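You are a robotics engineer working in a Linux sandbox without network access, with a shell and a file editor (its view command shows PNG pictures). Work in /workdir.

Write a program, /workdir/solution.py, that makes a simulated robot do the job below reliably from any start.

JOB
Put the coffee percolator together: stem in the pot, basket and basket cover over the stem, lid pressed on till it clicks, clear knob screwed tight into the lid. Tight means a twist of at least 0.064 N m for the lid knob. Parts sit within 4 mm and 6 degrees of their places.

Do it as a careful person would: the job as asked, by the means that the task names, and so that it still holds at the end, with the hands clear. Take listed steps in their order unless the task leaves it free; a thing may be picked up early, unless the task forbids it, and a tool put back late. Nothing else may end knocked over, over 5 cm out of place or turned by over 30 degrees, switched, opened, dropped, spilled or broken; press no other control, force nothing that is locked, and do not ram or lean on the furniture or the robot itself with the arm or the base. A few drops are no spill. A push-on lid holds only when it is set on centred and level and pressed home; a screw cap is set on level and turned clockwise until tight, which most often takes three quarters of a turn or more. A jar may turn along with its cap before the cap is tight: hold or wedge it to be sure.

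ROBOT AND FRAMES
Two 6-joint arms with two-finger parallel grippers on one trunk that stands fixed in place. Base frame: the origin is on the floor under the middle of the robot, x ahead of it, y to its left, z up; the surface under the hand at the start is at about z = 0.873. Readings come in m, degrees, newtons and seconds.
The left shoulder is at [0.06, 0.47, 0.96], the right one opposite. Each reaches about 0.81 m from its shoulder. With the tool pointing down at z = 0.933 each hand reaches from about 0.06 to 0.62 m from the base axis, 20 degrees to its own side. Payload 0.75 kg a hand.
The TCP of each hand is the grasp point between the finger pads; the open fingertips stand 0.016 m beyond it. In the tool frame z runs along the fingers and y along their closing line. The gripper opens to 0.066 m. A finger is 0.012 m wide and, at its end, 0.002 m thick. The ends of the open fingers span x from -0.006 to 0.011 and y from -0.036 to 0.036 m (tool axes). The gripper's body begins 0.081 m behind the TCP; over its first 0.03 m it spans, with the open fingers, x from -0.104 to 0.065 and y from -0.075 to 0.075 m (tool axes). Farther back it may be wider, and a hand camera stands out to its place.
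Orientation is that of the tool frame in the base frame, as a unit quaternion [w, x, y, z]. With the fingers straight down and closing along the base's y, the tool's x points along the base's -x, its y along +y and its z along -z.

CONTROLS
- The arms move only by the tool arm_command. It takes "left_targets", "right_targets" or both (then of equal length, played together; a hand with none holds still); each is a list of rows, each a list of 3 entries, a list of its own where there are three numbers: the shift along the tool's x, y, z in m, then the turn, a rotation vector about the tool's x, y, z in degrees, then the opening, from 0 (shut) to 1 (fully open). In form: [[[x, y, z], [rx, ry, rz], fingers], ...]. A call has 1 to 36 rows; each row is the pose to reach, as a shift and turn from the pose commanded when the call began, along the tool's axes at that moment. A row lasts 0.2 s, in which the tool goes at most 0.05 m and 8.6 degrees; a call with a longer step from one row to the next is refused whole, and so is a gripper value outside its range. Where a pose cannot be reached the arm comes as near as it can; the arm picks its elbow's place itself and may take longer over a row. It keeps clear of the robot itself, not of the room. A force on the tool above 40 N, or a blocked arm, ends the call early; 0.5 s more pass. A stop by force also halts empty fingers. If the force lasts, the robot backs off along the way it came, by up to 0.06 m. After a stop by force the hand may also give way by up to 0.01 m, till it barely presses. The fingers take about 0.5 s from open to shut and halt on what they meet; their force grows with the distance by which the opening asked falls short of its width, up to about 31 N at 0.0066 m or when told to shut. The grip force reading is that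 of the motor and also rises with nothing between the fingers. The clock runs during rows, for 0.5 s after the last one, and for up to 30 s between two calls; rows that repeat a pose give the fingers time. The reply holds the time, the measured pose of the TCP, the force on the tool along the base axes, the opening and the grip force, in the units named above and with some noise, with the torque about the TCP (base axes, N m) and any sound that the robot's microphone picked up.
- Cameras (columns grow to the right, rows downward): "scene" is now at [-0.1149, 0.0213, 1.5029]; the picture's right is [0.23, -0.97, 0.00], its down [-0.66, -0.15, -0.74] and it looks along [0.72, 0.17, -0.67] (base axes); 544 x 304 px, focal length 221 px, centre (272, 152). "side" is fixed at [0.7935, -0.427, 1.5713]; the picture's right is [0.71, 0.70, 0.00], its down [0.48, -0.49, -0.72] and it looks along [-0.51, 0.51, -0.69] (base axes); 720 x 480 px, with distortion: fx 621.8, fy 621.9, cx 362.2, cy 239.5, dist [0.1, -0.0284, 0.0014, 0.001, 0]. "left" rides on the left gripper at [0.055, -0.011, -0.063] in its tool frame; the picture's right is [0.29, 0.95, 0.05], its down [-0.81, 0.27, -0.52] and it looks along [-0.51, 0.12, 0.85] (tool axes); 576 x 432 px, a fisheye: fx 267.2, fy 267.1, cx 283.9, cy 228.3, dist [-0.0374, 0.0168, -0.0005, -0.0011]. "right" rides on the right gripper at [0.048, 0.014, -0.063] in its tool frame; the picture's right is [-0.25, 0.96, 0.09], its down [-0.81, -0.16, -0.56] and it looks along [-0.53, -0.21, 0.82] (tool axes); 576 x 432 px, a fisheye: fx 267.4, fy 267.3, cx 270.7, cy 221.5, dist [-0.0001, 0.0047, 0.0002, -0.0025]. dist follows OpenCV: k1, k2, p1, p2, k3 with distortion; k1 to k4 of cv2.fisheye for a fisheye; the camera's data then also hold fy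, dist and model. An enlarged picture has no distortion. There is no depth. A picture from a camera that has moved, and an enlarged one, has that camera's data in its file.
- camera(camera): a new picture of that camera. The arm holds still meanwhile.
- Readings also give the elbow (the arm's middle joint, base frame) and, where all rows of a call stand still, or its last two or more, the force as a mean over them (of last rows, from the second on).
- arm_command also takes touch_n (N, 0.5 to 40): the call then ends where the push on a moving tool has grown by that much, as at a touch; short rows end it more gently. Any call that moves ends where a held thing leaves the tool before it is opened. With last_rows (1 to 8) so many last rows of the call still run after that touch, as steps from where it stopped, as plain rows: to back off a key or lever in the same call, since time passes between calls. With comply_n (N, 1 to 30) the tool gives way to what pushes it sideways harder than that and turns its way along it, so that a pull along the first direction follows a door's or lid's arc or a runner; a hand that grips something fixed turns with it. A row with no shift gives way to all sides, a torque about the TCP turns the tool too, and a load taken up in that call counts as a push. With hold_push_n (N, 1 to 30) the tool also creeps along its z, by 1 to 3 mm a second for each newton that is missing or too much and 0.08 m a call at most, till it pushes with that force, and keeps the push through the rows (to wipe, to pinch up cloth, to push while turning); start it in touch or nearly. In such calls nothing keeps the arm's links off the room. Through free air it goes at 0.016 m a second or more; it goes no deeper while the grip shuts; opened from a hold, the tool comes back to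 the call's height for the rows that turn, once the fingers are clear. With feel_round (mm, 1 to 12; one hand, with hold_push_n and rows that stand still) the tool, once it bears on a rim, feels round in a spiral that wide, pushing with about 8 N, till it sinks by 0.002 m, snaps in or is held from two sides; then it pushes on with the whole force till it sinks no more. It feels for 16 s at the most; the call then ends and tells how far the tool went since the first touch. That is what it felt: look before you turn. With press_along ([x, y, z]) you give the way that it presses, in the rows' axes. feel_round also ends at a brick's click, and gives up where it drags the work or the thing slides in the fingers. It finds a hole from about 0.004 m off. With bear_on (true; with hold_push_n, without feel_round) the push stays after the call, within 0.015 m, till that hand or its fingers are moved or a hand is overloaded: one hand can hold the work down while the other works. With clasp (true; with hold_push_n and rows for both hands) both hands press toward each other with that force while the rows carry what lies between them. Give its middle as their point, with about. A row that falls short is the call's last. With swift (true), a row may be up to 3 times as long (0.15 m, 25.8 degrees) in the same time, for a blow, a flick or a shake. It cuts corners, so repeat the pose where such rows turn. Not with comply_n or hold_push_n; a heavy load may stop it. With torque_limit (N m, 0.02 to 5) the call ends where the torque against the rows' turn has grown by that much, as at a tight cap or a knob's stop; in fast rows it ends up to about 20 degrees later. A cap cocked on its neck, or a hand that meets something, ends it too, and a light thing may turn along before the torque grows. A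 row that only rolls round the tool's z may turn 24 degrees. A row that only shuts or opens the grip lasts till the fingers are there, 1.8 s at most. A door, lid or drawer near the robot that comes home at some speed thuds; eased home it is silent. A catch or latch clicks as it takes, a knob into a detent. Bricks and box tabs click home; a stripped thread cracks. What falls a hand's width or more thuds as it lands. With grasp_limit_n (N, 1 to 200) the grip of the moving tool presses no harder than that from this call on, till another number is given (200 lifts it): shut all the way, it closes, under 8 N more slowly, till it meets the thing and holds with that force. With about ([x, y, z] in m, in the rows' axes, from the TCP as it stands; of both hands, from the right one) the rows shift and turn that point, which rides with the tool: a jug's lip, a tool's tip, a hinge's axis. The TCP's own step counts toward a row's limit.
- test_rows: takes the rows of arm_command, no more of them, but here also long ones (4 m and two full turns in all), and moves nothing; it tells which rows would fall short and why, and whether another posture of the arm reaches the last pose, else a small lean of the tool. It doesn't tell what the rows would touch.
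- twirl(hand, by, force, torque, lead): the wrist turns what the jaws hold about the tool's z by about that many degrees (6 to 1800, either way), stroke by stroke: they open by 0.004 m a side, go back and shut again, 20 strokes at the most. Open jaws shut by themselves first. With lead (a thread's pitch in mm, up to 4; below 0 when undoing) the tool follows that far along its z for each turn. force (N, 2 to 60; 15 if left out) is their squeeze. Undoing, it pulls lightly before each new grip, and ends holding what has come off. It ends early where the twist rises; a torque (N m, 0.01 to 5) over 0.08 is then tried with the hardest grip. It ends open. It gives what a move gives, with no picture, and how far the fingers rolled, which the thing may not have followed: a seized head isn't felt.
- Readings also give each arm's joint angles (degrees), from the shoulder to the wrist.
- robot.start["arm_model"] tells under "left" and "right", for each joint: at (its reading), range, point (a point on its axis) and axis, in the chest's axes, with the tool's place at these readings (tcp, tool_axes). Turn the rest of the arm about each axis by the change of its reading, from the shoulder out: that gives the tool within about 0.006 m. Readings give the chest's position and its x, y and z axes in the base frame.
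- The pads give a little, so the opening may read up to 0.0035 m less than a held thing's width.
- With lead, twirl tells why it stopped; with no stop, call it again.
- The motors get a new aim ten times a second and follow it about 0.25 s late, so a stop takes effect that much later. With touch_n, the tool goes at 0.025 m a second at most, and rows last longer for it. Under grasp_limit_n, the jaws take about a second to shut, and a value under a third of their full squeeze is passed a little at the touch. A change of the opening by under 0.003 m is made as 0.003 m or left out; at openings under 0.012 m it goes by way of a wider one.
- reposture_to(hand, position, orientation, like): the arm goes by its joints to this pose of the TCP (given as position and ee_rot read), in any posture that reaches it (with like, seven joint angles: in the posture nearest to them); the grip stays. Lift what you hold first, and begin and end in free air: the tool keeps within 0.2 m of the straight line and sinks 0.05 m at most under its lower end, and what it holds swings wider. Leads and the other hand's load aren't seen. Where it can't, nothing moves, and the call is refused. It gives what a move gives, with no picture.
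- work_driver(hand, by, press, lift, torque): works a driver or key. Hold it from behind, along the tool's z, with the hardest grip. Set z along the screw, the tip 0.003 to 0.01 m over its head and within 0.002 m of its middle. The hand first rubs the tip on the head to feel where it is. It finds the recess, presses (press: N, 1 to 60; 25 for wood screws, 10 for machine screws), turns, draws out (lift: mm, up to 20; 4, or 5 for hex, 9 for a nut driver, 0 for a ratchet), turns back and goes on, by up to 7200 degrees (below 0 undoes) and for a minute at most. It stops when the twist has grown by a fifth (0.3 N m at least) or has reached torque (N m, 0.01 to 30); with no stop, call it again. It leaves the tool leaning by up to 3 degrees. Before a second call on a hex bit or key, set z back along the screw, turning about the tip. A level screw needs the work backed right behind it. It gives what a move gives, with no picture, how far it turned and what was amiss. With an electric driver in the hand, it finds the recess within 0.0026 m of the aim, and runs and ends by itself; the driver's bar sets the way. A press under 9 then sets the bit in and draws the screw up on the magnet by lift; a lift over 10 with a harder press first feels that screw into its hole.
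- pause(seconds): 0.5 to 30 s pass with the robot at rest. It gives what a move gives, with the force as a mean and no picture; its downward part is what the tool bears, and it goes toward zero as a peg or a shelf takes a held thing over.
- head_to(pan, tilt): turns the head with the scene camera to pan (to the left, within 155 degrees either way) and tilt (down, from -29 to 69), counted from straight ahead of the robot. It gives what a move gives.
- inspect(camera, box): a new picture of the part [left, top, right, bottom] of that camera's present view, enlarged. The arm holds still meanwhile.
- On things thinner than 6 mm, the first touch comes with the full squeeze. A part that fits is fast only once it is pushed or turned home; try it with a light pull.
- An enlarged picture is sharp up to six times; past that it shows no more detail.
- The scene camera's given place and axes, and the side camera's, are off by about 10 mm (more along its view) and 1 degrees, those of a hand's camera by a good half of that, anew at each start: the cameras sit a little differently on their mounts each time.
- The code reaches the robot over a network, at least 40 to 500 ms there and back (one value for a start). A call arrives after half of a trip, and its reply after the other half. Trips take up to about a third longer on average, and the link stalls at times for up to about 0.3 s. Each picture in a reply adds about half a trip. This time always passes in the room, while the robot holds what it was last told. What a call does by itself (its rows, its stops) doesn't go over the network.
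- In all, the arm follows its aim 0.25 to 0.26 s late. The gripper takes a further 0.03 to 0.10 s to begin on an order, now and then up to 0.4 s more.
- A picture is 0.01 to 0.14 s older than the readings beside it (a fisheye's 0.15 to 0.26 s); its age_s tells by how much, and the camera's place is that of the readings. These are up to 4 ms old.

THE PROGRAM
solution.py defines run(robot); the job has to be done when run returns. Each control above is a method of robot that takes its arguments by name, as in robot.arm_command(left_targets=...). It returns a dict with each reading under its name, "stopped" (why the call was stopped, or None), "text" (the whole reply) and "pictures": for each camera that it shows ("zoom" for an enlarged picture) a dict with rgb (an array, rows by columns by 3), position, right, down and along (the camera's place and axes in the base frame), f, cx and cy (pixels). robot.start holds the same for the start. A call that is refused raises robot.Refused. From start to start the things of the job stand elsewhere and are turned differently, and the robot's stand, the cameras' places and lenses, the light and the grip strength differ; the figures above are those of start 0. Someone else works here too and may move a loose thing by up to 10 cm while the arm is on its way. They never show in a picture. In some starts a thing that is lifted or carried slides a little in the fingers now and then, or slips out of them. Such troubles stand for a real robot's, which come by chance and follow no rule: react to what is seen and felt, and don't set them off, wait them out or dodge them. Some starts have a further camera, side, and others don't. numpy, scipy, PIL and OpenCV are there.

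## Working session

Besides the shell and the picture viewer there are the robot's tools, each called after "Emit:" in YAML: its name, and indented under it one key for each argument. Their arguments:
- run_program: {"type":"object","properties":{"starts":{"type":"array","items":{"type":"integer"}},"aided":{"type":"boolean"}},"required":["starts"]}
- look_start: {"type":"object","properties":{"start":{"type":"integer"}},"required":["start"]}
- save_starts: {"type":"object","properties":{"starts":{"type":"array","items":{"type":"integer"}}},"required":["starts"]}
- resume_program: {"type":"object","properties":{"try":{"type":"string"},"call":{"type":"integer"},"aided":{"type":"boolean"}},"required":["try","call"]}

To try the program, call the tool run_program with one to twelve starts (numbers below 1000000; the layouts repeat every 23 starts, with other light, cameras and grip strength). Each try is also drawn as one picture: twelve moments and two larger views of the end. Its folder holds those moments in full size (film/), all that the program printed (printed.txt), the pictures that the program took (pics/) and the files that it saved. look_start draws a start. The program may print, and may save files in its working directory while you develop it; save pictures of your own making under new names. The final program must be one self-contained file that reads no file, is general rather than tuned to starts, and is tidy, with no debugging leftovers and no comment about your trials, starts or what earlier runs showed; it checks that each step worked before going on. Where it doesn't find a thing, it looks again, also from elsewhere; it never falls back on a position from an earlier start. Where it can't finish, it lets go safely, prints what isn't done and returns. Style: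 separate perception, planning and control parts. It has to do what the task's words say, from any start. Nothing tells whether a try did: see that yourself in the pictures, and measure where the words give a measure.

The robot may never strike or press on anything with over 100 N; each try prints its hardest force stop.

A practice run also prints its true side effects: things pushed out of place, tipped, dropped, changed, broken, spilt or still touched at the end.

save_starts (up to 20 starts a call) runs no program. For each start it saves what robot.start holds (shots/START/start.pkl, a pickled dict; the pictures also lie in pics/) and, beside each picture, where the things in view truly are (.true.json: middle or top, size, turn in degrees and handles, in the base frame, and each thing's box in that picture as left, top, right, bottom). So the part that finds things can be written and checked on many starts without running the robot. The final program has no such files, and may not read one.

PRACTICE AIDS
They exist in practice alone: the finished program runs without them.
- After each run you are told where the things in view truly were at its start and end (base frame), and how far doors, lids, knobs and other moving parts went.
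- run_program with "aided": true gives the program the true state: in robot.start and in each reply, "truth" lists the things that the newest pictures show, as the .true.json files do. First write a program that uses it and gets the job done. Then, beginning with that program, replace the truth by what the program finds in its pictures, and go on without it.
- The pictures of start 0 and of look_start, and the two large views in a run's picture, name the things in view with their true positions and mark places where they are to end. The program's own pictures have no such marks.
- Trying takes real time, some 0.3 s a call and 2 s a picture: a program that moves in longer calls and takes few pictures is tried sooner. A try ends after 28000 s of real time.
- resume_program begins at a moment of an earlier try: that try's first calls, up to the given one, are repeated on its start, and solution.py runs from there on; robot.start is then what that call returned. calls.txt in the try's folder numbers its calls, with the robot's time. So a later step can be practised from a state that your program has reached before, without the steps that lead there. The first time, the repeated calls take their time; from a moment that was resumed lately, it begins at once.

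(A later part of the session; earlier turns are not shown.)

Emit:
run_program:
  starts: [117,122,126]
  aided: true

```text
start 117: the program ran to its end; ended at 1022 s after 403 calls; force stops 0; side effects: none; picture: runs/036_start117/film.png
truly, at the start (base frame, m): percolator pot middle [0.553, 0.04, 0.932], turned -3.0 degrees; percolator stem middle [0.405, -0.035, 0.936], turned 153.0 degrees; percolator basket middle [0.446, -0.172, 0.885], turned -169.0 degrees; basket cover middle [0.54, 0.166, 0.872], turned 134.0 degrees; percolator lid middle [0.389, 0.167, 0.879], turned -94.0 degrees; lid knob middle [0.435, 0.05, 0.876], turned 48.0 degrees; tea bag middle [0.579, -0.207, 0.865]; dial middle [0.667, 0.175, 0.909], turned to 0.0 degrees (shut 0.0, open 355.0); tea bag middle [0.567, -0.271, 0.865]; wooden spoon middle [0.366, 0.115, 0.709], turned -96.0 degrees; kitchen timer middle [0.667, 0.175, 0.879], turned -99.0 degrees; utensil drawer middle [0.437, -0.013, 0.732], slid to 0.0278 (shut 0.0, open 0.36)
truly, at the end (base frame, m): percolator pot middle [0.553, 0.04, 0.932], turned -3.0 degrees; percolator stem middle [0.328, -0.064, 0.936], turned 153.0 degrees; percolator basket middle [0.446, -0.172, 0.885], turned -169.0 degrees; basket cover middle [0.543, 0.168, 0.872], turned 133.0 degrees; percolator lid middle [0.387, 0.169, 0.879], turned -94.0 degrees; lid knob middle [0.45, 0.1, 0.876], turned -64.0 degrees; dial middle [0.667, 0.175, 0.909], turned to 0.0 degrees (shut 0.0, open 355.0); kitchen timer middle [0.667, 0.175, 0.879], turned -99.0 degrees; wooden spoon middle [0.366, 0.115, 0.709], turned -96.0 degrees; utensil drawer middle [0.437, -0.013, 0.732], slid to 0.0278 (shut 0.0, open 0.36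); pepper shaker middle [0.758, 0.197, 0.905], turned -98.0 degrees; dish brush middle [0.748, 0.258, 0.881], turned -4.0 degrees; enamel mug middle [0.563, -0.356, 0.899], turned 128.0 degrees; tea bag middle [0.579, -0.207, 0.865]; salt shaker middle [0.817, 0.158, 0.909], turned -144.0 degrees; cereal bowl middle [0.781, -0.064, 0.896], turned -141.0 degrees
truly, parts that move: dial turns from 0 (shut) to 355 (open) degrees: 0 at the start, 0 to 0 on the way, 0 at the end; utensil drawer slides from 0 (shut) to 360 (open) mm: 27.8 at the start, 27.8 to 27.8 on the way, 27.8 at the end

start 122: the program ran to its end; ended at 763 s after 338 calls; force stops 0; side effects: none; picture: runs/036_start122/film.png
truly, at the start (base frame, m): percolator pot middle [0.594, 0.05, 0.936], turned 95.0 degrees; percolator stem middle [0.38, 0.285, 0.94], turned 175.0 degrees; percolator basket middle [0.515, 0.287, 0.89], turned 92.0 degrees; basket cover middle [0.412, 0.024, 0.877], turned -62.0 degrees; percolator lid middle [0.433, -0.188, 0.884], turned -14.0 degrees; lid knob middle [0.464, 0.205, 0.881], turned 10.0 degrees; tea strainer middle [0.343, -0.152, 0.73], turned -84.0 degrees; tea bag middle [0.594, -0.16, 0.87]; wooden spoon middle [0.335, 0.15, 0.714], turned -92.0 degrees; tea bag middle [0.586, -0.225, 0.87]; utensil drawer middle [0.415, 0.026, 0.737], slid to 0.0528 (shut 0.0, open 0.36)
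truly, at the end (base frame, m): percolator pot middle [0.594, 0.05, 0.936], turned 95.0 degrees; percolator stem middle [0.38, 0.285, 0.94], turned 175.0 degrees; percolator basket middle [0.59, 0.231, 0.89], turned 92.0 degrees; basket cover middle [0.412, 0.024, 0.877], turned -62.0 degrees; percolator lid middle [0.433, -0.188, 0.884], turned -14.0 degrees; lid knob middle [0.371, 0.162, 0.883], turned 127.0 degrees; wooden spoon middle [0.335, 0.15, 0.714], turned -92.0 degrees; utensil drawer middle [0.415, 0.026, 0.737], slid to 0.0528 (shut 0.0, open 0.36); dial middle [0.671, 0.24, 0.915], turned to 0.0 degrees (shut 0.0, open 355.0); kitchen timer middle [0.671, 0.24, 0.884], turned -69.0 degrees; tea bag middle [0.594, -0.16, 0.87]; pepper shaker middle [0.764, 0.237, 0.908], turned -92.0 degrees; dish brush middle [0.711, 0.314, 0.888], turned -4.0 degrees; tea strainer middle [0.343, -0.152, 0.73], turned -84.0 degrees; salt shaker middle [0.808, 0.176, 0.913], turned -138.0 degrees; enamel mug middle [0.619, -0.517, 0.906], turned -133.0 degrees
truly, parts that move: utensil drawer slides from 0 (shut) to 360 (open) mm: 52.8 at the start, 52.8 to 52.8 on the way, 52.8 at the end; dial turns from 0 (shut) to 355 (open) degrees: 0 at the start, 0 to 0 on the way, 0 at the end

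start 126: the program ran to its end; ended at 848 s after 282 calls; force stops 0; side effects: none; picture: runs/036_start126/film.png
truly, at the start (base frame, m): percolator pot middle [0.487, 0.106, 0.929], turned 25.0 degrees; percolator stem middle [0.344, 0.253, 0.932], turned 73.0 degrees; percolator basket middle [0.46, 0.27, 0.885], turned 105.0 degrees; basket cover middle [0.319, 0.072, 0.873], turned -177.0 degrees; percolator lid middle [0.409, -0.07, 0.879], turned -120.0 degrees; lid knob middle [0.401, 0.204, 0.877], turned -81.0 degrees; dial middle [0.571, 0.314, 0.911], turned to 0.0 degrees (shut 0.0, open 355.0); kitchen timer middle [0.571, 0.314, 0.881], turned -59.0 degrees; pepper shaker middle [0.647, 0.334, 0.907], turned -93.0 degrees; salt shaker middle [0.67, 0.269, 0.909], turned -70.0 degrees; dish brush middle [0.619, 0.409, 0.884], turned 7.0 degrees; enamel mug middle [0.592, -0.288, 0.903], turned -146.0 degrees; utensil drawer middle [0.439, 0.074, 0.734], slid to 0.0 (shut 0.0, open 0.36)
truly, at the end (base frame, m): percolator pot middle [0.487, 0.106, 0.929], turned 25.0 degrees; percolator stem middle [0.344, 0.253, 0.932], turned 73.0 degrees; percolator basket middle [0.46, 0.27, 0.885], turned 105.0 degrees; basket cover middle [0.319, 0.072, 0.873], turned -177.0 degrees; percolator lid middle [0.409, -0.07, 0.879], turned -120.0 degrees; lid knob middle [0.313, 0.174, 0.879], turned 128.0 degrees; utensil drawer middle [0.439, 0.074, 0.734], slid to 0.0 (shut 0.0, open 0.36); dial middle [0.571, 0.314, 0.911], turned to 0.0 degrees (shut 0.0, open 355.0); kitchen timer middle [0.571, 0.314, 0.881], turned -59.0 degrees; salt shaker middle [0.67, 0.269, 0.909], turned -70.0 degrees; pepper shaker middle [0.647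, 0.334, 0.907], turned -93.0 degrees; tea bag middle [0.6, -0.079, 0.867]; dish brush middle [0.619, 0.409, 0.884], turned 7.0 degrees; enamel mug middle [0.592, -0.288, 0.903], turned -146.0 degrees; cereal bowl middle [0.744, 0.142, 0.897], turned -91.0 degrees; tea bag middle [0.605, -0.144, 0.867]
truly, parts that move: dial turns from 0 (shut) to 355 (open) degrees: 0 at the start, 0 to 0 on the way, 0 at the end; utensil drawer slides from 0 (shut) to 360 (open) mm: 0 at the start, 0 to 0 on the way, 0 at the end
```

```bash
cd /workdir; for s in 117 122 126; do echo "=== $s"; sed -n '/DROP/,$p' runs/036_start$s/log.txt | grep -E "DROP|TRUTH|examine|TROUBLE|!!|STUCK|took|SET_DOWN" | cut -c1-200; done
```

```text
=== 117
[50 132s] DROP knob [428.2  51.1 904.1] [-0.6  0.1  0.8]
[54 137s]   TRUTH knob [515. -49. 876.] tilt 0 yaw -32.0
[61 154s]   v16 examine knob sc 0.66 sh 1.00 [509.9 -46.7 878.2] tilt 0 way 114
[85 229s]   took gap 30.7 pitch -30 q [ 35.4  46.   57.   26.3  60.5 109.5]
[87 231s] SET_DOWN right [356.   52.  863.7]
[96 258s]   TRUTH knob [362.  51. 876.] tilt 0 yaw -103.0
[104 284s]   took gap 30.4 pitch 0 q [ 53.9  35.6  70.2   2.9  72.7 -54.2]
[107 293s] DROP knob [445.3 154.4 892.7] [-0.6 -0.3  0.7]
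[111 298s]   TRUTH knob [470. 189. 878.] tilt 90 yaw 115.0
[119 318s]   v31 examine knob sc 0.66 sh 1.00 [464.9 191.9 882. ] tilt 89 way 27
[125 345s]   took gap 30.2 pitch 45 q [ 18.5  52.5  52.1  40.8 101.9  41.3]
[127 347s] SET_DOWN left [436. 252. 863.]
[135 365s]   TRUTH knob [439. 250. 876.] tilt 0 yaw -128.0
[141 376s]   took gap 30.0 pitch 0 q [  29.6   20.7   95.5    2.6   62.2 -108.7]
[144 382s] DROP knob [455.7 124.5 902.5] [-0.8 -0.   0.6]
[148 388s]   TRUTH knob [418.  91. 876.] tilt 180 yaw 85.0
[155 403s]   v39 examine knob sc 0.66 sh 1.00 [413.1  93.9 877.6] tilt 179 way 50
[162 444s]   took gap 30.4 pitch -20 q [ 42.   24.4  91.8  15.7  44.6 146.1]
[165 446s] SET_DOWN left [364.  68. 863.]
[173 457s]   TRUTH knob [369.  62. 876.] tilt 180 yaw 76.0
[182 473s]   took gap 30.7 pitch 0 q [ 51.9  33.5  73.6   3.2  70.7 133.5]
[187 486s] DROP knob [421.6  46.  899.5] [-0.6  0.4  0.7]
[191 492s]   TRUTH knob [458.  -6. 876.] tilt 0 yaw 168.0
[198 506s]   v50 examine knob sc 0.68 sh 1.00 [454.1  -4.  876.9] tilt 0 way 137
[201 537s] TROUBLE the stem is not where it was expected
[216 576s]   took gap 30.0 pitch -35 q [  59.8   45.7   59.9  -33.7   59.  -104.2]
[220 590s] DROP knob [407.8 110.1 908.4] [0.9 0.5 0.1]
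[224 596s]   TRUTH knob [526. 114. 878.] tilt 90 yaw 96.0
[231 612s]   v56 examine knob sc 0.72 sh 0.99 [520.5 116.3 880.7] tilt 90 way 6
[241 644s]   took gap 29.4 pitch 40 q [ 24.5  38.6  74.4  48.2  54.7 -86.2]
[244 646s] SET_DOWN left [436. 252. 863.]
[251 658s] TROUBLE the knob is not where it was expected
[258 673s]   v64 examine knob sc 0.65 sh 1.00 [426.8 245.7 879.6] tilt 90 way -56
[264 698s]   took gap 33.4 pitch 0 q [ 31.   20.2  95.8   2.7  62.3 -77.4]
[267 700s] SET_DOWN left [420. 260. 863.]
[274 710s] TROUBLE the knob is not where it was expected
[281 726s]   v72 examine knob sc 0.64 sh 1.00 [415.7 258.  877. ] tilt 90 way -57
[287 753s]   took gap 30.4 pitch 50 q [ 33.9  48.1  58.   -5.  112.9 -26.5]
[290 755s] SET_DOWN left [404. 268. 863.]
[297 768s]   TRUTH knob [409. 264. 876.] tilt 0 yaw 55.0
[303 779s]   took gap 30.4 pitch 0 q [ 30.3  15.2 104.1   2.6  59.  -97.8]
[307 793s] DROP knob [464.9 186.  902.2] [-0.8  0.2  0.5]
[311 799s]   TRUTH knob [480. 182. 876.] tilt 0 yaw 159.0
[318 812s]   v81 examine knob sc 0.79 sh 1.00 [475.9 184.3 877.2] tilt 0 way -178
[324 834s]   took gap 30.7 pitch 0 q [33.6 34.4 72.3  3.1 71.8 15.4]
[327 844s] DROP knob [451.6 152.5 910.3] [0.5 0.7 0.5]
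[331 850s]   TRUTH knob [445. 133. 879.] tilt 51 yaw 32.0
[338 863s]   v85 examine knob sc 0.74 sh 0.97 [440.6 134.5 879.9] tilt 51 way -125
[344 895s]   took gap 33.2 pitch 20 q [42.2 22.6 94.2 -3.5 42.  18.1]
[347 897s] SET_DOWN left [468. 228. 863.]
[354 909s] TROUBLE the knob is not where it was expected
[361 923s]   v93 examine knob sc 0.67 sh 1.00 [468.8 227.2 881.2] tilt 52 way -95
[371 953s]   took gap 29.8 pitch -20 q [ 40.8  41.4  65.  -22.9  91.2 130.4]
[373 955s] SET_DOWN left [468. 236. 863.]
[380 966s]   TRUTH knob [475. 232. 876.] tilt 0 yaw 104.0
[386 976s]   took gap 30.7 pitch 0 q [ 28.8  27.7  83.8   2.9  66.7 130.4]
[390 990s] DROP knob [440.6 103.6 884.1] [-0.8 -0.2  0.6]
[394 995s]   TRUTH knob [450. 100. 876.] tilt 0 yaw -64.0
[401 1013s]   v101 examine knob None
[403 1022s]   v102 examine knob sc 0.65 sh 1.00 [445.4 102.3 877.8] tilt 0 way 119
=== 122
[50 116s] DROP knob [446.2  94.5 893.6] [-0.7 -0.2  0.7]
[54 121s]   TRUTH knob [415.  84. 883.] tilt 129 yaw 168.0
[61 134s]   v17 examine knob sc 0.71 sh 1.00 [410.2  85.4 881.1] tilt 128 way -133
[67 160s]   took gap 30.4 pitch -40 q [ 65.6  46.   65.7 -48.7  85.2 126.5]
[70 161s] SET_DOWN left [388.  148.  866.5]
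[77 173s] TROUBLE the knob is not where it was expected
[84 185s]   v25 examine knob sc 0.77 sh 1.00 [372.5 137.  881.2] tilt 90 way -176
[90 208s]   took gap 29.2 pitch -40 q [ 66.7  19.7 113.3 -67.7  49.9 116.6]
[92 210s] SET_DOWN left [388.  140.  866.5]
[99 222s]   TRUTH knob [393. 138. 881.] tilt 0 yaw 35.0
[105 231s]   took gap 30.0 pitch 0 q [45.1 26.8 84.1  0.6 67.2 43. ]
[109 244s] DROP knob [431.7 157.7 905.1] [-0.4 -0.7  0.5]
[113 250s]   TRUTH knob [356. 236. 881.] tilt 0 yaw -179.0
[120 264s]   v33 examine knob sc 0.62 sh 1.00 [350.7 237.2 880.9] tilt 0 way -164
[126 284s]   took gap 30.0 pitch -20 q [ 49.6  14.8 105.9 -19.9  66.  -62.9]
[129 290s] DROP knob [471.7 135.7 911.2] [-0.2 -0.8  0.6]
[133 296s]   TRUTH knob [541. 119. 881.] tilt 180 yaw 21.0
[140 309s]   v37 examine knob sc 0.77 sh 1.00 [536.3 121.8 881.1] tilt 180 way 19
[150 337s]   took gap 29.6 pitch -35 q [  45.1   35.3   77.9  -36.1   44.1 -115.8]
[152 339s] SET_DOWN left [468.  172.  866.5]
[159 349s]   TRUTH knob [478. 168. 881.] tilt 180 yaw 57.0
[167 362s]   took gap 29.2 pitch 0 q [ 36.4  34.7  70.3   0.1  73.  -75.3]
[172 374s] DROP knob [479.2 148.3 883.5] [-0.3  0.6  0.8]
[176 380s]   TRUTH knob [466. 136. 883.] tilt 130 yaw 46.0
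[183 393s]   v46 examine knob None
[185 405s]   v47 examine knob sc 0.76 sh 1.00 [461.2 137.1 882.6] tilt 130 way 14
[193 432s]   took gap 31.6 pitch 0 q [39.5 37.2 65.   0.3 75.4 67.8]
[196 434s] SET_DOWN left [436.  140.  866.5]
[203 443s] TROUBLE the knob is not where it was expected
[211 461s]   v55 examine knob sc 0.54 sh 0.38 [403.7  29.9 880.6] tilt 1 way 91
[213 470s]   v56 examine knob sc 0.65 sh 1.00 [437.2 143.9 882.1] tilt 128 way -1
[219 492s]   took gap 32.8 pitch 0 q [  41.1   32.5   74.2    0.5   71.7 -111.2]
[222 494s] SET_DOWN left [428.  148.  866.5]
[229 504s] TROUBLE the knob is not where it was expected
[236 521s]   v64 examine knob None
[238 532s]   v65 examine knob sc 0.71 sh 1.00 [428.5 147.1 881.6] tilt 128 way -1
[248 560s]   took gap 32.0 pitch 0 q [41.1 30.7 76.9  0.6 70.4 59.3]
[251 562s] SET_DOWN left [420.  148.  866.5]
[258 570s] TROUBLE the knob is not where it was expected
[266 588s]   v73 examine knob sc 0.70 sh 1.00 [420.  148.5 882.6] tilt 128 way -0
[273 612s]   took gap 32.0 pitch 0 q [ 42.   29.6  79.2   0.3  69.9 -99.5]
[276 614s] SET_DOWN left [412.  148.  866.5]
[283 623s] TROUBLE the knob is not where it was expected
[290 640s]   v81 examine knob None
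[292 651s]   v82 examine knob sc 0.73 sh 1.00 [411.8 147.2 881.4] tilt 128 way -1
[303 687s]   took gap 30.4 pitch -45 q [  30.4   60.4   35.2   32.7  117.9 -149.7]
[306 689s] SET_DOWN left [364.  148.  866.5]
[313 702s] TROUBLE the knob is not where it was expected
[320 717s]   v90 examine knob sc 0.53 sh 0.49 [426.   41.5 869.6] tilt 129 way 68
[322 728s]   v91 examine knob sc 0.72 sh 1.00 [368.9 175.1 882.5] tilt 129 way 71
[328 752s]   took gap 32.8 pitch 0 q [43.5 20.1 94.8  0.6 63.6 31.9]
[331 754s] SET_DOWN left [364.  164.  866.5]
[338 763s] TROUBLE the knob is not where it was expected
=== 126
[48 132s] DROP knob [391.2 186.8 891.4] [-0.3 -0.4  0.8]
[52 138s]   TRUTH knob [381. 208. 879.] tilt 90 yaw -127.0
[59 155s]   v16 examine knob sc 0.75 sh 1.00 [378.6 204.5 880.1] tilt 90 way 143
[66 198s]   took gap 29.9 pitch 20 q [ 46.7  28.2  85.3 -15.4  82.3 147.8]
[69 200s] SET_DOWN left [388. 324. 863.]
[77 223s] TROUBLE the knob is not where it was expected
[84 240s]   v24 examine knob sc 0.69 sh 1.00 [385.5 315.6 878.3] tilt 90 way -32
[90 274s]   took gap 30.3 pitch -10 q [ 21.4   6.1 117.8   6.7  50.5 113.4]
[93 276s] SET_DOWN left [380. 324. 863.]
[100 287s] TROUBLE the knob is not where it was expected
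[107 302s]   v32 examine knob sc 0.63 sh 1.00 [382.4 324.4 879.5] tilt 90 way -32
[109 326s] TROUBLE the knob is not where it was expected
[116 342s]   v35 examine knob sc 0.71 sh 1.00 [291.  362.7 881.1] tilt 90 way 2
[124 382s]   took gap 27.5 pitch -40 q [  19.6   24.9  105.2    4.6   97.9 -159. ]
[126 383s] SET_DOWN left [364. 340. 863.]
[134 404s]   TRUTH knob [368. 343. 877.] tilt 0 yaw -150.0
[141 418s]   took gap 27.5 pitch -5 q [ 20.8   3.7 120.7   2.3  53.8  95.1]
[144 429s] DROP knob [390.3 190.5 893.3] [-0.8 -0.2  0.6]
[148 436s]   TRUTH knob [440. 165. 879.] tilt 130 yaw 4.0
[156 457s]   v43 examine knob sc 0.67 sh 1.00 [437.3 162.8 876.9] tilt 130 way -123
[165 498s]   took gap 30.3 pitch 30 q [ 30.7  20.4 101.9  31.7  42.1 -74.7]
[168 500s] SET_DOWN left [356. 164. 863.]
[176 520s] TROUBLE the knob is not where it was expected
[183 536s]   v51 examine knob sc 0.71 sh 1.00 [356.7 168.5 878.4] tilt 128 way -19
[189 574s]   took gap 29.9 pitch -10 q [ 52.1  19.2  98.3 -15.4  61.6 -84.7]
[192 576s] SET_DOWN left [308. 172. 863.]
[199 588s] TROUBLE the knob is not where it was expected
[206 607s]   v59 examine knob sc 0.74 sh 1.00 [309.1 169.7 879.7] tilt 128 way -28
[212 640s]   took gap 29.9 pitch -10 q [ 53.5  20.2  96.6  -7.3  71.9 -17.2]
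[215 642s] SET_DOWN left [308. 172. 863.]
[222 654s] TROUBLE the knob is not where it was expected
[229 673s]   v67 examine knob sc 0.63 sh 1.00 [308.8 170.9 877.1] tilt 95 way -39
[231 700s] TROUBLE the knob is not where it was expected
[238 718s]   v70 examine knob None
[240 729s]   v71 examine knob sc 0.65 sh 1.00 [308.9 170.9 879.1] tilt 128 way -29
[246 761s]   took gap 29.9 pitch -10 q [ 53.3  20.1  96.7  -7.4  71.7 -17.1]
[249 763s] SET_DOWN left [308. 172. 863.]
[256 775s] TROUBLE the knob is not where it was expected
[263 794s]   v79 examine knob sc 0.76 sh 1.00 [308.9 171.9 878.8] tilt 128 way -29
[272 834s]   took gap 29.6 pitch 10 q [ 56.2  11.6 109.3 -15.7  55.2  80.4]
[275 836s] SET_DOWN left [308. 172. 863.]
[282 848s] TROUBLE the knob is not where it was expected
```

```bash
cd /workdir; wc -l src/*.py; cat src/n_job.py
```

```text
   103 src/a_geometry.py
   195 src/b_shapes.py
   201 src/c_vision.py
   112 src/d_calibration.py
   149 src/e_search.py
   107 src/f_eyes.py
   140 src/f_world.py
    84 src/g_kinematics.py
   166 src/h_paths.py
   306 src/i_plans.py
   156 src/j_arm.py
   105 src/k_hand.py
   246 src/l_skills.py
   135 src/m_crew.py
   179 src/n_job.py
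  2384 total
# ---------------------------------------------------------------------------
# The job
# ---------------------------------------------------------------------------

# The parts of each stage, and how far from the shoulder the pot should, and may, stand for them.
STAGES = [(("stem", "basket", "cover"), 0.53, 0.6), (("lid", "knob"), 0.45, 0.485)]


class Job(Crew):
    """Has the hands put the parts together, and gets over troubles on the way."""

    def __init__(self, robot):
        super().__init__(robot)
        self.missing, self.fallen, self.moved, self.twists = set(), set(), [], []
        self.surveyed = self.upset = self.tight = False

    def relocate(self, name, pot_spot):
        """Moves a part to where the working hand gets at it, off the pot's way; tells whether it could."""
        if self.moved.count(name) > 4:
            return False
        plans = [(*hand.planner.relocation(name, self.worker.planner, pot_spot), hand) for hand in self.hands]
        cost, spot, hand = min(plans, key=lambda plan: plan[0] + (not plan[2].calibrated))
        if cost < np.inf:
            grip = self.ready(hand).planner.grip(name, spot)[1]
            if not grip:
                raise Trouble(f"there is no way to move the {name}")
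            hand.pick(name, grip)
            hand.set_down(spot)
            self.moved.append(name)
        return cost < np.inf

    def bring_pot(self, name):
        """One step toward having the pot near enough to fit that part; tells whether it made one."""
        foot = self.world.poses["pot"].p
        names, wanted, limit = next(stage for stage in STAGES if name in stage[0])
        bearable = wanted + 0.02 if name == "stem" and "pot" not in self.moved else limit + 0.01
        spot, mover, blockers = plan_pot_move([hand.planner for hand in self.hands], names, (wanted, limit, bearable))
        if blockers:
            return any(self.relocate(blocker, spot) for blocker in blockers)
        if norm(spot - foot) > 0.01:
            self.ready(self.hands[mover]).draw_pot(spot)
            self.moved.append("pot")
        return norm(spot - foot) > 0.01

    def fetch(self, name):
        """One step toward having that part in the working hand, with the pot near enough."""
        world, hand = self.world, self.worker
        if not world.in_pot(name) and self.bring_pot(name):
            return
        cost, grip = hand.planner.grip(name)
        awkward = cost > 4 + 6 * self.moved.count(name) or (world.lies(name) and not world.in_pot(name))
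        if awkward and self.relocate(name, world.poses["pot"].p):
            return
        if grip:
            self.ready(hand).pick(name, grip)
        elif not any(self.relocate(other, world.poses["pot"].p) for other in world.crowding(name)):
            raise Trouble(f"there is no way to take the {name}")

    def fit(self, name):
        self.worker.set_in(name)
        if name == "lid":
            self.worker.press_home()
        self.worker.let_go(0.06)

    def is_home(self, name):
        """Whether a part in the pot sits right. That is heard of the lid, and felt of the knob as it is turned."""
        world, hand = self.world, self.ready(self.worker)
        if name in ("lid", "knob"):
            if hand.lid_clicked():
                world.put(name, world.seat(name))
            return hand.lid_clicked()
        if norm(hand.arm.tool.p - world.body("pot").top) > 0.12:
            hand.face(world.body("pot").top, "pot")
        return hand.seated(name)

    def tighten(self):
        """One stroke on the knob. One that jams early, or never takes, is set in afresh."""
        world, hand, twists = self.world, self.ready(self.worker), self.twists
        if not hand.grip_knob():
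            del world.poses[world.fitted.pop()]
            self.fallen.add("knob")
            raise Missing("knob")
        tight = hand.turn_knob(twists, 9 if len(twists) < 3 * STROKE else 18)
        if len(twists) < HALF_TURN or (len(twists) >= 4 * STROKE and not tight):
            if not hand.take_off_knob():
                raise Trouble("the knob neither comes tight nor comes off")
            twists.clear()
            self.fallen.add("knob")
            self.put_aside(hand)
        elif tight:
            if not hand.lid_clicked():
                raise Trouble("the lid has come loose")
            self.tight = True

    def put_aside(self, hand):
        spot = hand.planner.resting_place(hand.load, hand.held, self.worker.planner)
        if spot is None:
            raise Trouble(f"there is no place to set the {hand.load} down")
        hand.set_down(spot)

    def recover(self):
        """After a trouble: notes what a hand has lost, and frees the hands, unless only the pot has moved."""
        world = self.world
        for hand in self.hands:
            name = hand.load
            if name and not hand.feels(name):
                self.missing.add(name)
                self.fallen.add(name)
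                world.put(name, world.standing(hand.held_pose().p))
                hand.load = hand.held = None
            if not hand.load:
                hand.back_off()
            elif name == "pot" or norm(hand.held_pose().p - world.seat(name).p) < 5 * MM:
                hand.give_up_load()
            elif not self.missing:
                self.put_aside(hand)
        self.upset = False

    def step(self):
        """Does the next thing that the state of the work calls for."""
        world = self.world
        name = next((name for name in ORDER if name not in world.fitted), None)
        if self.upset:
            self.recover()
        elif not self.surveyed:
            self.survey()
            self.surveyed = True
        elif self.missing or name not in [*world.poses, self.worker.load, None]:
            self.regain("pot" if "pot" in self.missing else min(self.missing, default=name))
        elif not name:
            self.tighten()
        elif self.worker.load:
            self.fit(name)
        elif world.in_pot(name) and self.is_home(name):
            world.fitted.append(name)
        else:
            self.fetch(name)

    def regain(self, name):
        if not self.seek(name, name in self.fallen):
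            self.fallen.add(name)
            raise Trouble(f"the {name} cannot be found")
        self.missing.discard(name)

    def assemble(self):
        """Works till the knob is tight or the same trouble keeps coming; returns the troubles met."""
        troubles = []
        for _ in range(120):
            try:
                self.step()
            except (Trouble, self.robot.Refused) as trouble:
                self.upset = True
                if isinstance(trouble, Missing):
                    self.missing.add(trouble.name)
                troubles.append(str(trouble))
            if self.tight or len(troubles) > 25 or (troubles and troubles.count(troubles[-1]) > 5):
                break
        return troubles

    def leave(self):
        """Sets down whatever is still held, and takes the hands clear."""
        for hand in self.hands:
            for release in (self.put_aside, Hand.give_up_load):
                with contextlib.suppress(Trouble, self.robot.Refused):
                    if hand.load:
                        release(hand)
            with contextlib.suppress(Trouble, self.robot.Refused):
                if self.first_view:
                    hand.back_off()
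                    hand.park()


def run(robot):
    job = Job(robot)
    troubles = job.assemble()
    job.leave()
    if not job.tight:
        undone = [f"the {name} is not fitted" for name in ORDER if name not in job.world.fitted]
        print("Not done:", "; ".join([*undone, "the knob is not screwed tight", *troubles[-1:]]))
```

```bash
cd /workdir; cat src/i_plans.py
```

```text
# ---------------------------------------------------------------------------
# Planning: grips, viewpoints and places on the counter
# ---------------------------------------------------------------------------

# For each part: height of the fingertips and width of what they close on (mm), range of the pitch (degrees).
GRIPS = {"pot": (119, 2.7, -50, 60), "stem": (118, 7.7, 0, 55), "basket": (28, 13.5, -30, 40),
         "cover": (10.5, 15.4, -40, 45), "lid": (23, 36.3, -40, 40), "knob": (9, 30.1, -50, 50)}
RIM_RADIUS = 48.5
# Points round handle and spout; they are to stay over the counter, also when the pot turns along with the knob.
POT_OUTLINE = MM * np.array([(108, 0, 0), (95, 35, 0), (95, -35, 0), (-75, 0, 0)])
# What each part goes into, or over.
MATES = {"stem": "pot", "basket": "stem", "cover": "stem", "lid": "pot", "knob": "lid"}
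YAWS = np.arange(-180, 180, 10) * DEG


def opening_for(world, name):
    return world.length(GRIPS[name][1]) + 0.017


def holds(world, name):
    """The ways to hold a part: a cost, and the part in the tool frame."""
    tips, _, least, most = GRIPS[name]
    if name in FALLEN and world.lies(name):
        least, most = -65, 65
    back = 4 * MM if name in ("cover", "lid") else 7 * MM
    for pitch in np.arange(least, most + 1, 5) * DEG:
        R, height = attitude(0, pitch), world.length(tips) + back * np.cos(pitch) + 4 * MM * abs(np.sin(pitch))
        pads = [UP * height]
        if name == "pot":
            shallower = np.interp(pitch, [45 * DEG, 60 * DEG], [0, 7.5 * MM])
            pads = [np.array([0, side * world.length(RIM_RADIUS), height + shallower]) for side in (-1, 1)]
        for place in pads:
            tool = Pose(place - R @ [PAD_MIDDLE, 0, FINGERTIP - back], R)
            yield (pitch / (40 * DEG)) ** 2, Body(world.shape(name), tool.inverse())


def carrying(held, foot, yaw):
    """The tool pose that has the held part upright, with its foot at that place."""
    R = turn(UP * yaw) @ swing(DOWNWARD @ held.pose.axis, UP) @ DOWNWARD
    return Pose(foot - R @ held.pose.p, R)


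def taking(held, frame, yaw):
    """The tool pose that has the held part in that frame, turned by yaw about its axis."""
    return frame @ carrying(held, np.zeros(3), yaw)


def grip_frame(world, name, righting=True):
    """The pose in which to grip a part: on its side if it lies and is to be stood up, or else upright."""
    body, tips = world.body(name), world.length(GRIPS[name][0]) + 5 * MM
    tilt = angle_between(UP, body.pose.axis)
    on_side = leaning(bearing(body.pose.axis), tilt if tilt < 112 * DEG else np.pi / 2)
    R = on_side if righting and world.lies(name) else np.eye(3)
    return Pose(body.at(tips) - R[:, 2] * tips, R)


def hover_height(world):
    """The height at which a part's foot is well clear of the assembly."""
    return max(world.body(name).top[2] for name in world.assembly()) + 0.016


def shortfall(value, wanted):
    return np.maximum(0.0, 1 - value / wanted) ** 2


def distance_to_way(points, start, ends):
    """How far points lie from the straight ways from start to ends."""
    way = ends - start
    share = (((points - start) * way).sum(-1) / np.maximum((way * way).sum(-1), 1e-12)).clip(0, 1)
    return norm(start + way * share[..., None] - points)


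class Planner:
    """Chooses poses for one arm, while the other one is at rest."""

    def __init__(self, world, arm):
        self.world, self.arm, self.chain = world, arm, arm.chain
        self.rest = Pose(self.chain.shoulder * [1, 0.85, 1] + [0.22, 0, 0.19], attitude(0, 0))

    def room(self, names, tallest=np.inf):
        """A room with these parts, the other hand, and the clutter up to some height."""
        world = self.world
        tubes = [tube for name in names if name in world.poses for tube in tubes_of(world, name)]
        clutter = np.minimum(world.worktop.clutter, [np.inf] * 4 + [world.counter + tallest])
        for name, pose in world.poses.items():
            clutter = clutter[norm(clutter[:, :2] - pose.p[:2]) > world.shape(name).radius + 0.025]
        return Room(world.counter, tubes + list(clutter), np.r_[self.rest.p * [1, -1, 1] + UP * 0.08, 0.11])

    def pilot(self, gap, load=None, ignored=(), tallest=np.inf):
        return Pilot(self.chain, self.room(set(self.world.poses) - set(ignored), tallest), gap, load)

    def reach(self, points):
        return norm((points - self.chain.shoulder)[..., :2])

    def strain(self, tool):
        """How awkward a tool pose is for the arm."""
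        q = self.chain.inverse(tool)
        if q is None or abs(tool.p[1]) > abs(self.chain.shoulder[1]):
            return np.inf
        leeway = min((q - self.chain.limits[0]).min(), (self.chain.limits[1] - q).min())
        return (4 * shortfall(self.chain.slack(tool), 0.05) + 4 * shortfall(leeway, 20 * DEG)
                + 4 * shortfall(q[4], 40 * DEG) + 0.03 * abs(q - self.arm.q)[5] + 0.1 * q[3] ** 2)

    def approach_costs(self, held, frame, rise, gap, close):
        """For each of YAWS, the cost of coming down by rise to that frame; the hand may come close to some parts."""
        upright = [name for name in close if name in self.world.poses and not self.world.lies(name)]
        tight = Pilot(self.chain, self.room(upright, tallest=-1), gap)
        wide, wary = self.pilot(gap, ignored=close, tallest=0.03), self.pilot(gap, ignored=close)
        costs = np.full(len(YAWS), np.inf)
        for k, yaw in enumerate(YAWS):
            tool = taking(held, frame, yaw)
            strain = max(self.strain(tool), self.strain(tool.shifted(UP * rise)))
            if strain < np.inf and abs(tool.R[2, 1]) < 0.18 and (near := tight.clearance(tool)) > 0:
                far = wary.clearance(tool)
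                if far > 3 * MM or wide.clearance(tool) > 3 * MM:
                    costs[k] = strain + 4 * shortfall(max(far, -5 * MM), 0.025) + 2 * shortfall(near, 4 * MM)
        return costs

    def standing_costs(self, name, held, frame):
        """For each of YAWS, the cost of taking a part in that frame, or of leaving it there."""
        in_pot = norm((frame.p - self.world.poses["pot"].p)[:2]) < 0.05
        close = [name] + self.world.assembly() * bool(in_pot)
        return self.approach_costs(held, frame, 0.04, opening_for(self.world, name), close)

    def fitting(self, name, held):
        """Cost, yaw, and height over its seat at which a held part is best let go."""
        world, options = self.world, []
        least, most = np.multiply(GRIPS[name][2:], DEG)
        if not least - 8 * DEG < np.arctan2(-held.pose.axis[0], -held.pose.axis[2]) < most + 8 * DEG:
            return np.inf, 0, 0
        for drop in (0, 0.007, 0.014) if name == "basket" else (0,):
            frame = Pose(world.seat(name).p + UP * drop)
            rise = hover_height(world) + 0.005 - frame.p[2]
            costs = self.approach_costs(held, frame, rise, opening_for(world, name) - 0.007, world.assembly())
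            options.append((costs.min() + 80 * drop, YAWS[costs.argmin()], drop))
        return min(options)

    def grip(self, name, spot=None):
        """The cost of taking a part to a spot, or else into the pot, and the grip for it; None if there is none.

        A fallen knob is so near a ball that it may also be moved as it lies.
        """
        world, best = self.world, (np.inf, None)
        ways = (True, False) if name == "knob" and world.lies(name) and spot is not None else (True,)
        for righting, (cost, held) in itertools.product(ways, sorted(holds(world, name), key=lambda hold: hold[0])):
            cost += 0 if righting else 15
            if cost < best[0]:
                picks = self.standing_costs(name, held, grip_frame(world, name, righting))
                cost += picks.min()
            if cost < best[0]:
                cost += self.fitting(name, held)[0] if spot is None else min(self.standing_costs(name, held, Pose(spot)))
            if cost < best[0]:
                best = (cost, (held, YAWS[picks.argmin()], righting))
        return best

    def gets_at(self, name):
        """Whether the arm can take a part where it is."""
        return any(self.standing_costs(name, held, grip_frame(self.world, name)).min() < 5
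                   for _, held in sorted(holds(self.world, name), key=lambda hold: -hold[0]))

    def rim_grip(self, spot):
        """The cost of drawing the pot to a spot, and the hold and yaw for it; None if there is none."""
        best, foot = (np.inf, None), self.world.poses["pot"].p
        pilot = self.pilot(0.02, ignored=self.world.assembly())
        for lean, held in sorted(holds(self.world, "pot"), key=lambda hold: hold[0]):
            if lean > best[0]:
                break
            costs = 0.5 * lean + self.standing_costs("pot", held, Pose(foot))
            for cost, yaw in zip(costs, YAWS):
                start, end = carrying(held, foot, yaw), carrying(held, spot, yaw)
                cost += self.strain(end.shifted(UP * 0.04))
                if cost < best[0] and pilot.passable(start, poses_between(start, end, 0.02), lambda tool: 5 * MM):
                    best = (cost, (held, yaw))
        return best

    def over_lid(self, rise):
        """The upright tool pose with the fingertips so far over the lid, and the wrist wound back."""
        top = self.world.body("lid").top
        return Pose(top + UP * (FINGERTIP + rise), attitude(bearing(top - self.chain.shoulder) + 165 * DEG, 0))

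    def viewpoints(self, mount, target, distances, screens, earlier):
        """Tool poses that show the target clear of the fingers; first those near, and unlike the earlier ones."""
        pilot, options = self.pilot(FULL_GAP), []
        weights = np.array([1.5, 1, 1, 1.5, 1, 0.5])
        marks = target + np.array([0 * UP] + [0.012 * heading(angle) for angle in YAWS[::9]])
        for yaw, pitch, distance in lattice(YAWS[::2], np.arange(-45, 31, 15) * DEG, distances):
            R = attitude(yaw, pitch)
            tool = Pose(target - R @ mount.to_world(unit([0, -0.4, 1]) * distance), R)
            eye, cost = tool.to_world(mount.p), 0.3 * self.strain(tool)
            if cost == np.inf or unit(eye - target)[2] < 0.5 or (lost := hidden(marks, eye, screens))[0]:
                continue
            q = self.chain.inverse(tool)
            novelty = min([norm((q - other) * weights) for other in earlier] + [1.6])
            cost += lost.sum() + 0.25 * norm((q - self.arm.q) * weights) - novelty + 3 * distance
            options.append((cost, tool))
        options.sort(key=lambda option: option[0])
        return (tool for _, tool in options if pilot.clearance(tool) > 0.03)

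    def asides(self, mount, held, hover, marks):
        """Tool poses beside the hover pose; first those from which hand and load hide the fewest marks."""
        own = [Block(corners, 3 * MM) for corners in finger_corners(self.arm.gap) + [held.extent()]]
        pilot, options = self.pilot(self.arm.gap, held), []
        for angle, offset, rise in lattice(YAWS[::3], np.arange(0.03, 0.13, 0.015), [0.005, 0.03, 0.06]):
            tool = hover.shifted(heading(angle) * offset + UP * rise)
            eye = tool @ mount
            seen = unit(marks - eye.p) @ eye.axis > np.cos(40 * DEG)
            seen &= ~hidden(tool.to_local(marks), mount.p, own)
            cost = angle_between(UP, eye.p - marks.mean(axis=0)) ** 2 + 4 * (offset + rise)
            options.append((cost + 0.3 * self.strain(tool) + 5 * shortfall(seen.mean(), 1), tool))
        options.sort(key=lambda option: option[0])
        return (tool for cost, tool in options if cost < np.inf and pilot.clearance(tool) > 0.01)

    def search_spots(self, name, eye):
        """Places from above which to search the counter for a part; first where most is hidden from the eye."""
        world, spots = self.world, self.spots(0.02)
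        spots = spots[np.minimum(self.reach(spots), self.reach(spots * [1, -1, 1])) < 0.72]
        for other in set(world.poses) - {name}:
            spots = spots[norm((spots - world.poses[other].p)[:, :2]) > world.shape(other).radius + 0.035]
        unseen = spots[hidden(spots, eye, world.neighbours(name))]
        crowds = (norm(spots[:, None] - unseen) < 0.04).sum(axis=1)
        return spots[best_apart(spots, crowds - norm(spots - world.poses["pot"].p), 0.13, 10)]

    def pot_spots(self, wanted, limit, bearable):
        """The pot's place, and good ones to draw it to: their costs, and the parts that are in the way."""
        world, foot = self.world, self.world.poses["pot"].p
        radius, worktop = world.shape("pot").radius, world.worktop
        spots = np.vstack([foot, self.spots(radius + 0.015)])
        narrowest = worktop.room_at(np.linspace(foot, spots, 12)).min(axis=0)
        spots = spots[narrowest >= min(radius, worktop.room_at(foot) - 5 * MM)]
        reach, length = self.reach(spots), norm(spots - foot)
        costs = 8 * (reach - wanted).clip(0) + 5 * (reach > limit) + 1.5 * length + 0.25 * (length > 0)
        for way in world.handle - np.array([0, 35 * DEG]):
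            costs += 0.5 * (worktop.room_at(spots[:, None] + POT_OUTLINE @ turn(UP * way).T) == 0).sum(axis=1)
        blocked = {}
        for name in world.loose():
            part, girth = world.poses[name].p, world.shape(name).radius
            blocked[name] = (norm(spots - part) < radius + max(girth + 0.02, 0.055)) & (length > 0)
            for out, size in ((0, radius), (0.075, 0.02), (-0.058, 0.012)):
                point = part - heading(world.handle) * out
                needed = min(girth + size + 0.012, norm(point - foot) - 1 * MM)
                blocked[name] |= distance_to_way(point, foot, spots) < needed
            costs += np.where(blocked[name], 1.0, 8 * shortfall(norm(spots - part), 0.15))
        costs[0] *= reach[0] > bearable
        return [(costs[i], spots[i], [name for name in blocked if blocked[name][i]])
                for i in [0] + best_apart(spots, -costs, 0.04, 12)]

    def spots(self, room):
        """Places with that much bare counter round them, not too near the shoulder."""
        worktop = self.world.worktop
        spots = worktop.points.reshape(*worktop.SHAPE, 3)[::2, ::2].reshape(-1, 3)
        spots = spots[(worktop.room_at(spots) > room) & (self.reach(spots) > 0.33)]
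        return np.c_[spots[:, :2], np.full(len(spots), self.world.counter)]

    def free_spots(self, name, origin, taker, pot_spot):
        """Costs and places for a part that this arm and the taker reach, off the pot's way to its spot."""
        world, girth = self.world, self.world.shape(name).radius
        spots = self.spots(girth + 0.015)
        costs = 2 * norm(spots - origin) + 2 * shortfall(world.worktop.room_at(spots) - girth, 0.05)
        for out, size in ((0, 0.055), (0.075, 0.02)):
            apart = distance_to_way(spots - heading(world.handle) * out, world.poses["pot"].p, pot_spot)
            costs += 40 * shortfall(apart - size - max(girth, 0.035), 0.045)
        for other in set(world.loose()) - {name}:
            costs += 40 * shortfall(world.room_round(other, spots) - girth, 0.09 if world.lies(other) else 0.03)
        far = sum(100 * (planner.reach(spots) - 0.5).clip(0) ** 2 for planner in (self, taker, taker))
        return [(costs[i], spots[i]) for i in best_apart(spots, -costs - far, 0.04, 10) if costs[i] < 12]

    def resting_place(self, name, held, taker):
        """The best spot to stand a part on as it is held; None if there is none."""
        spots = self.free_spots(name, self.arm.tool.p, taker, self.world.poses["pot"].p)
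        costs = [cost + self.standing_costs(name, held, Pose(spot)).min() for cost, spot in spots]
        return spots[np.argmin(costs)][1] if min(costs, default=np.inf) < np.inf else None

    def relocation(self, name, taker, pot_spot):
        """Cost and spot of the best move of a part by this arm, to where the taker can fit it from."""
        world, best = self.world, (np.inf, None)
        for cost, spot in self.free_spots(name, world.poses[name].p, taker, pot_spot):
            if cost < best[0]:
                cost += self.grip(name, spot)[0]
            if cost < best[0]:
                later = world.foreseen({name: spot, "pot": pot_spot}, name)
                cost += Planner(later, taker.arm).grip(name, spot)[0]
            if cost < best[0]:
                best = (cost, spot)
        return best


def plan_pot_move(planners, names, reaches):
    """Where the pot is to go for the first arm to fit these parts, which arm draws it, and what is moved before."""
    world, foot = planners[0].world, planners[0].world.poses["pot"].p

    def stranded(state, name):
        return not any(Planner(state, planner.arm).gets_at(name) for planner in planners)

    stuck, best = {name for name in world.loose() if stranded(world, name)}, (np.inf, foot, 0, [])
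    for cost, spot, blockers in planners[0].pot_spots(*reaches):
        if cost < best[0]:
            efforts = [0.2 * planner.rim_grip(spot)[0] + rank if norm(spot - foot) else 0
                       for rank, planner in enumerate(planners)]
            cost += min(efforts)
        if cost < best[0]:
            cut_off = {name for name in set(names) & set(world.loose()) - set(blockers)
                       if stranded(world.foreseen({"pot": spot}, name), name)}
            cost += len(cut_off) + 3 * len(cut_off & stuck) + 100 * len(stuck & set(blockers))
            if cost < best[0]:
                best = (cost, spot, np.argmin(efforts), blockers + sorted(cut_off - stuck))
    return best[1:]
```

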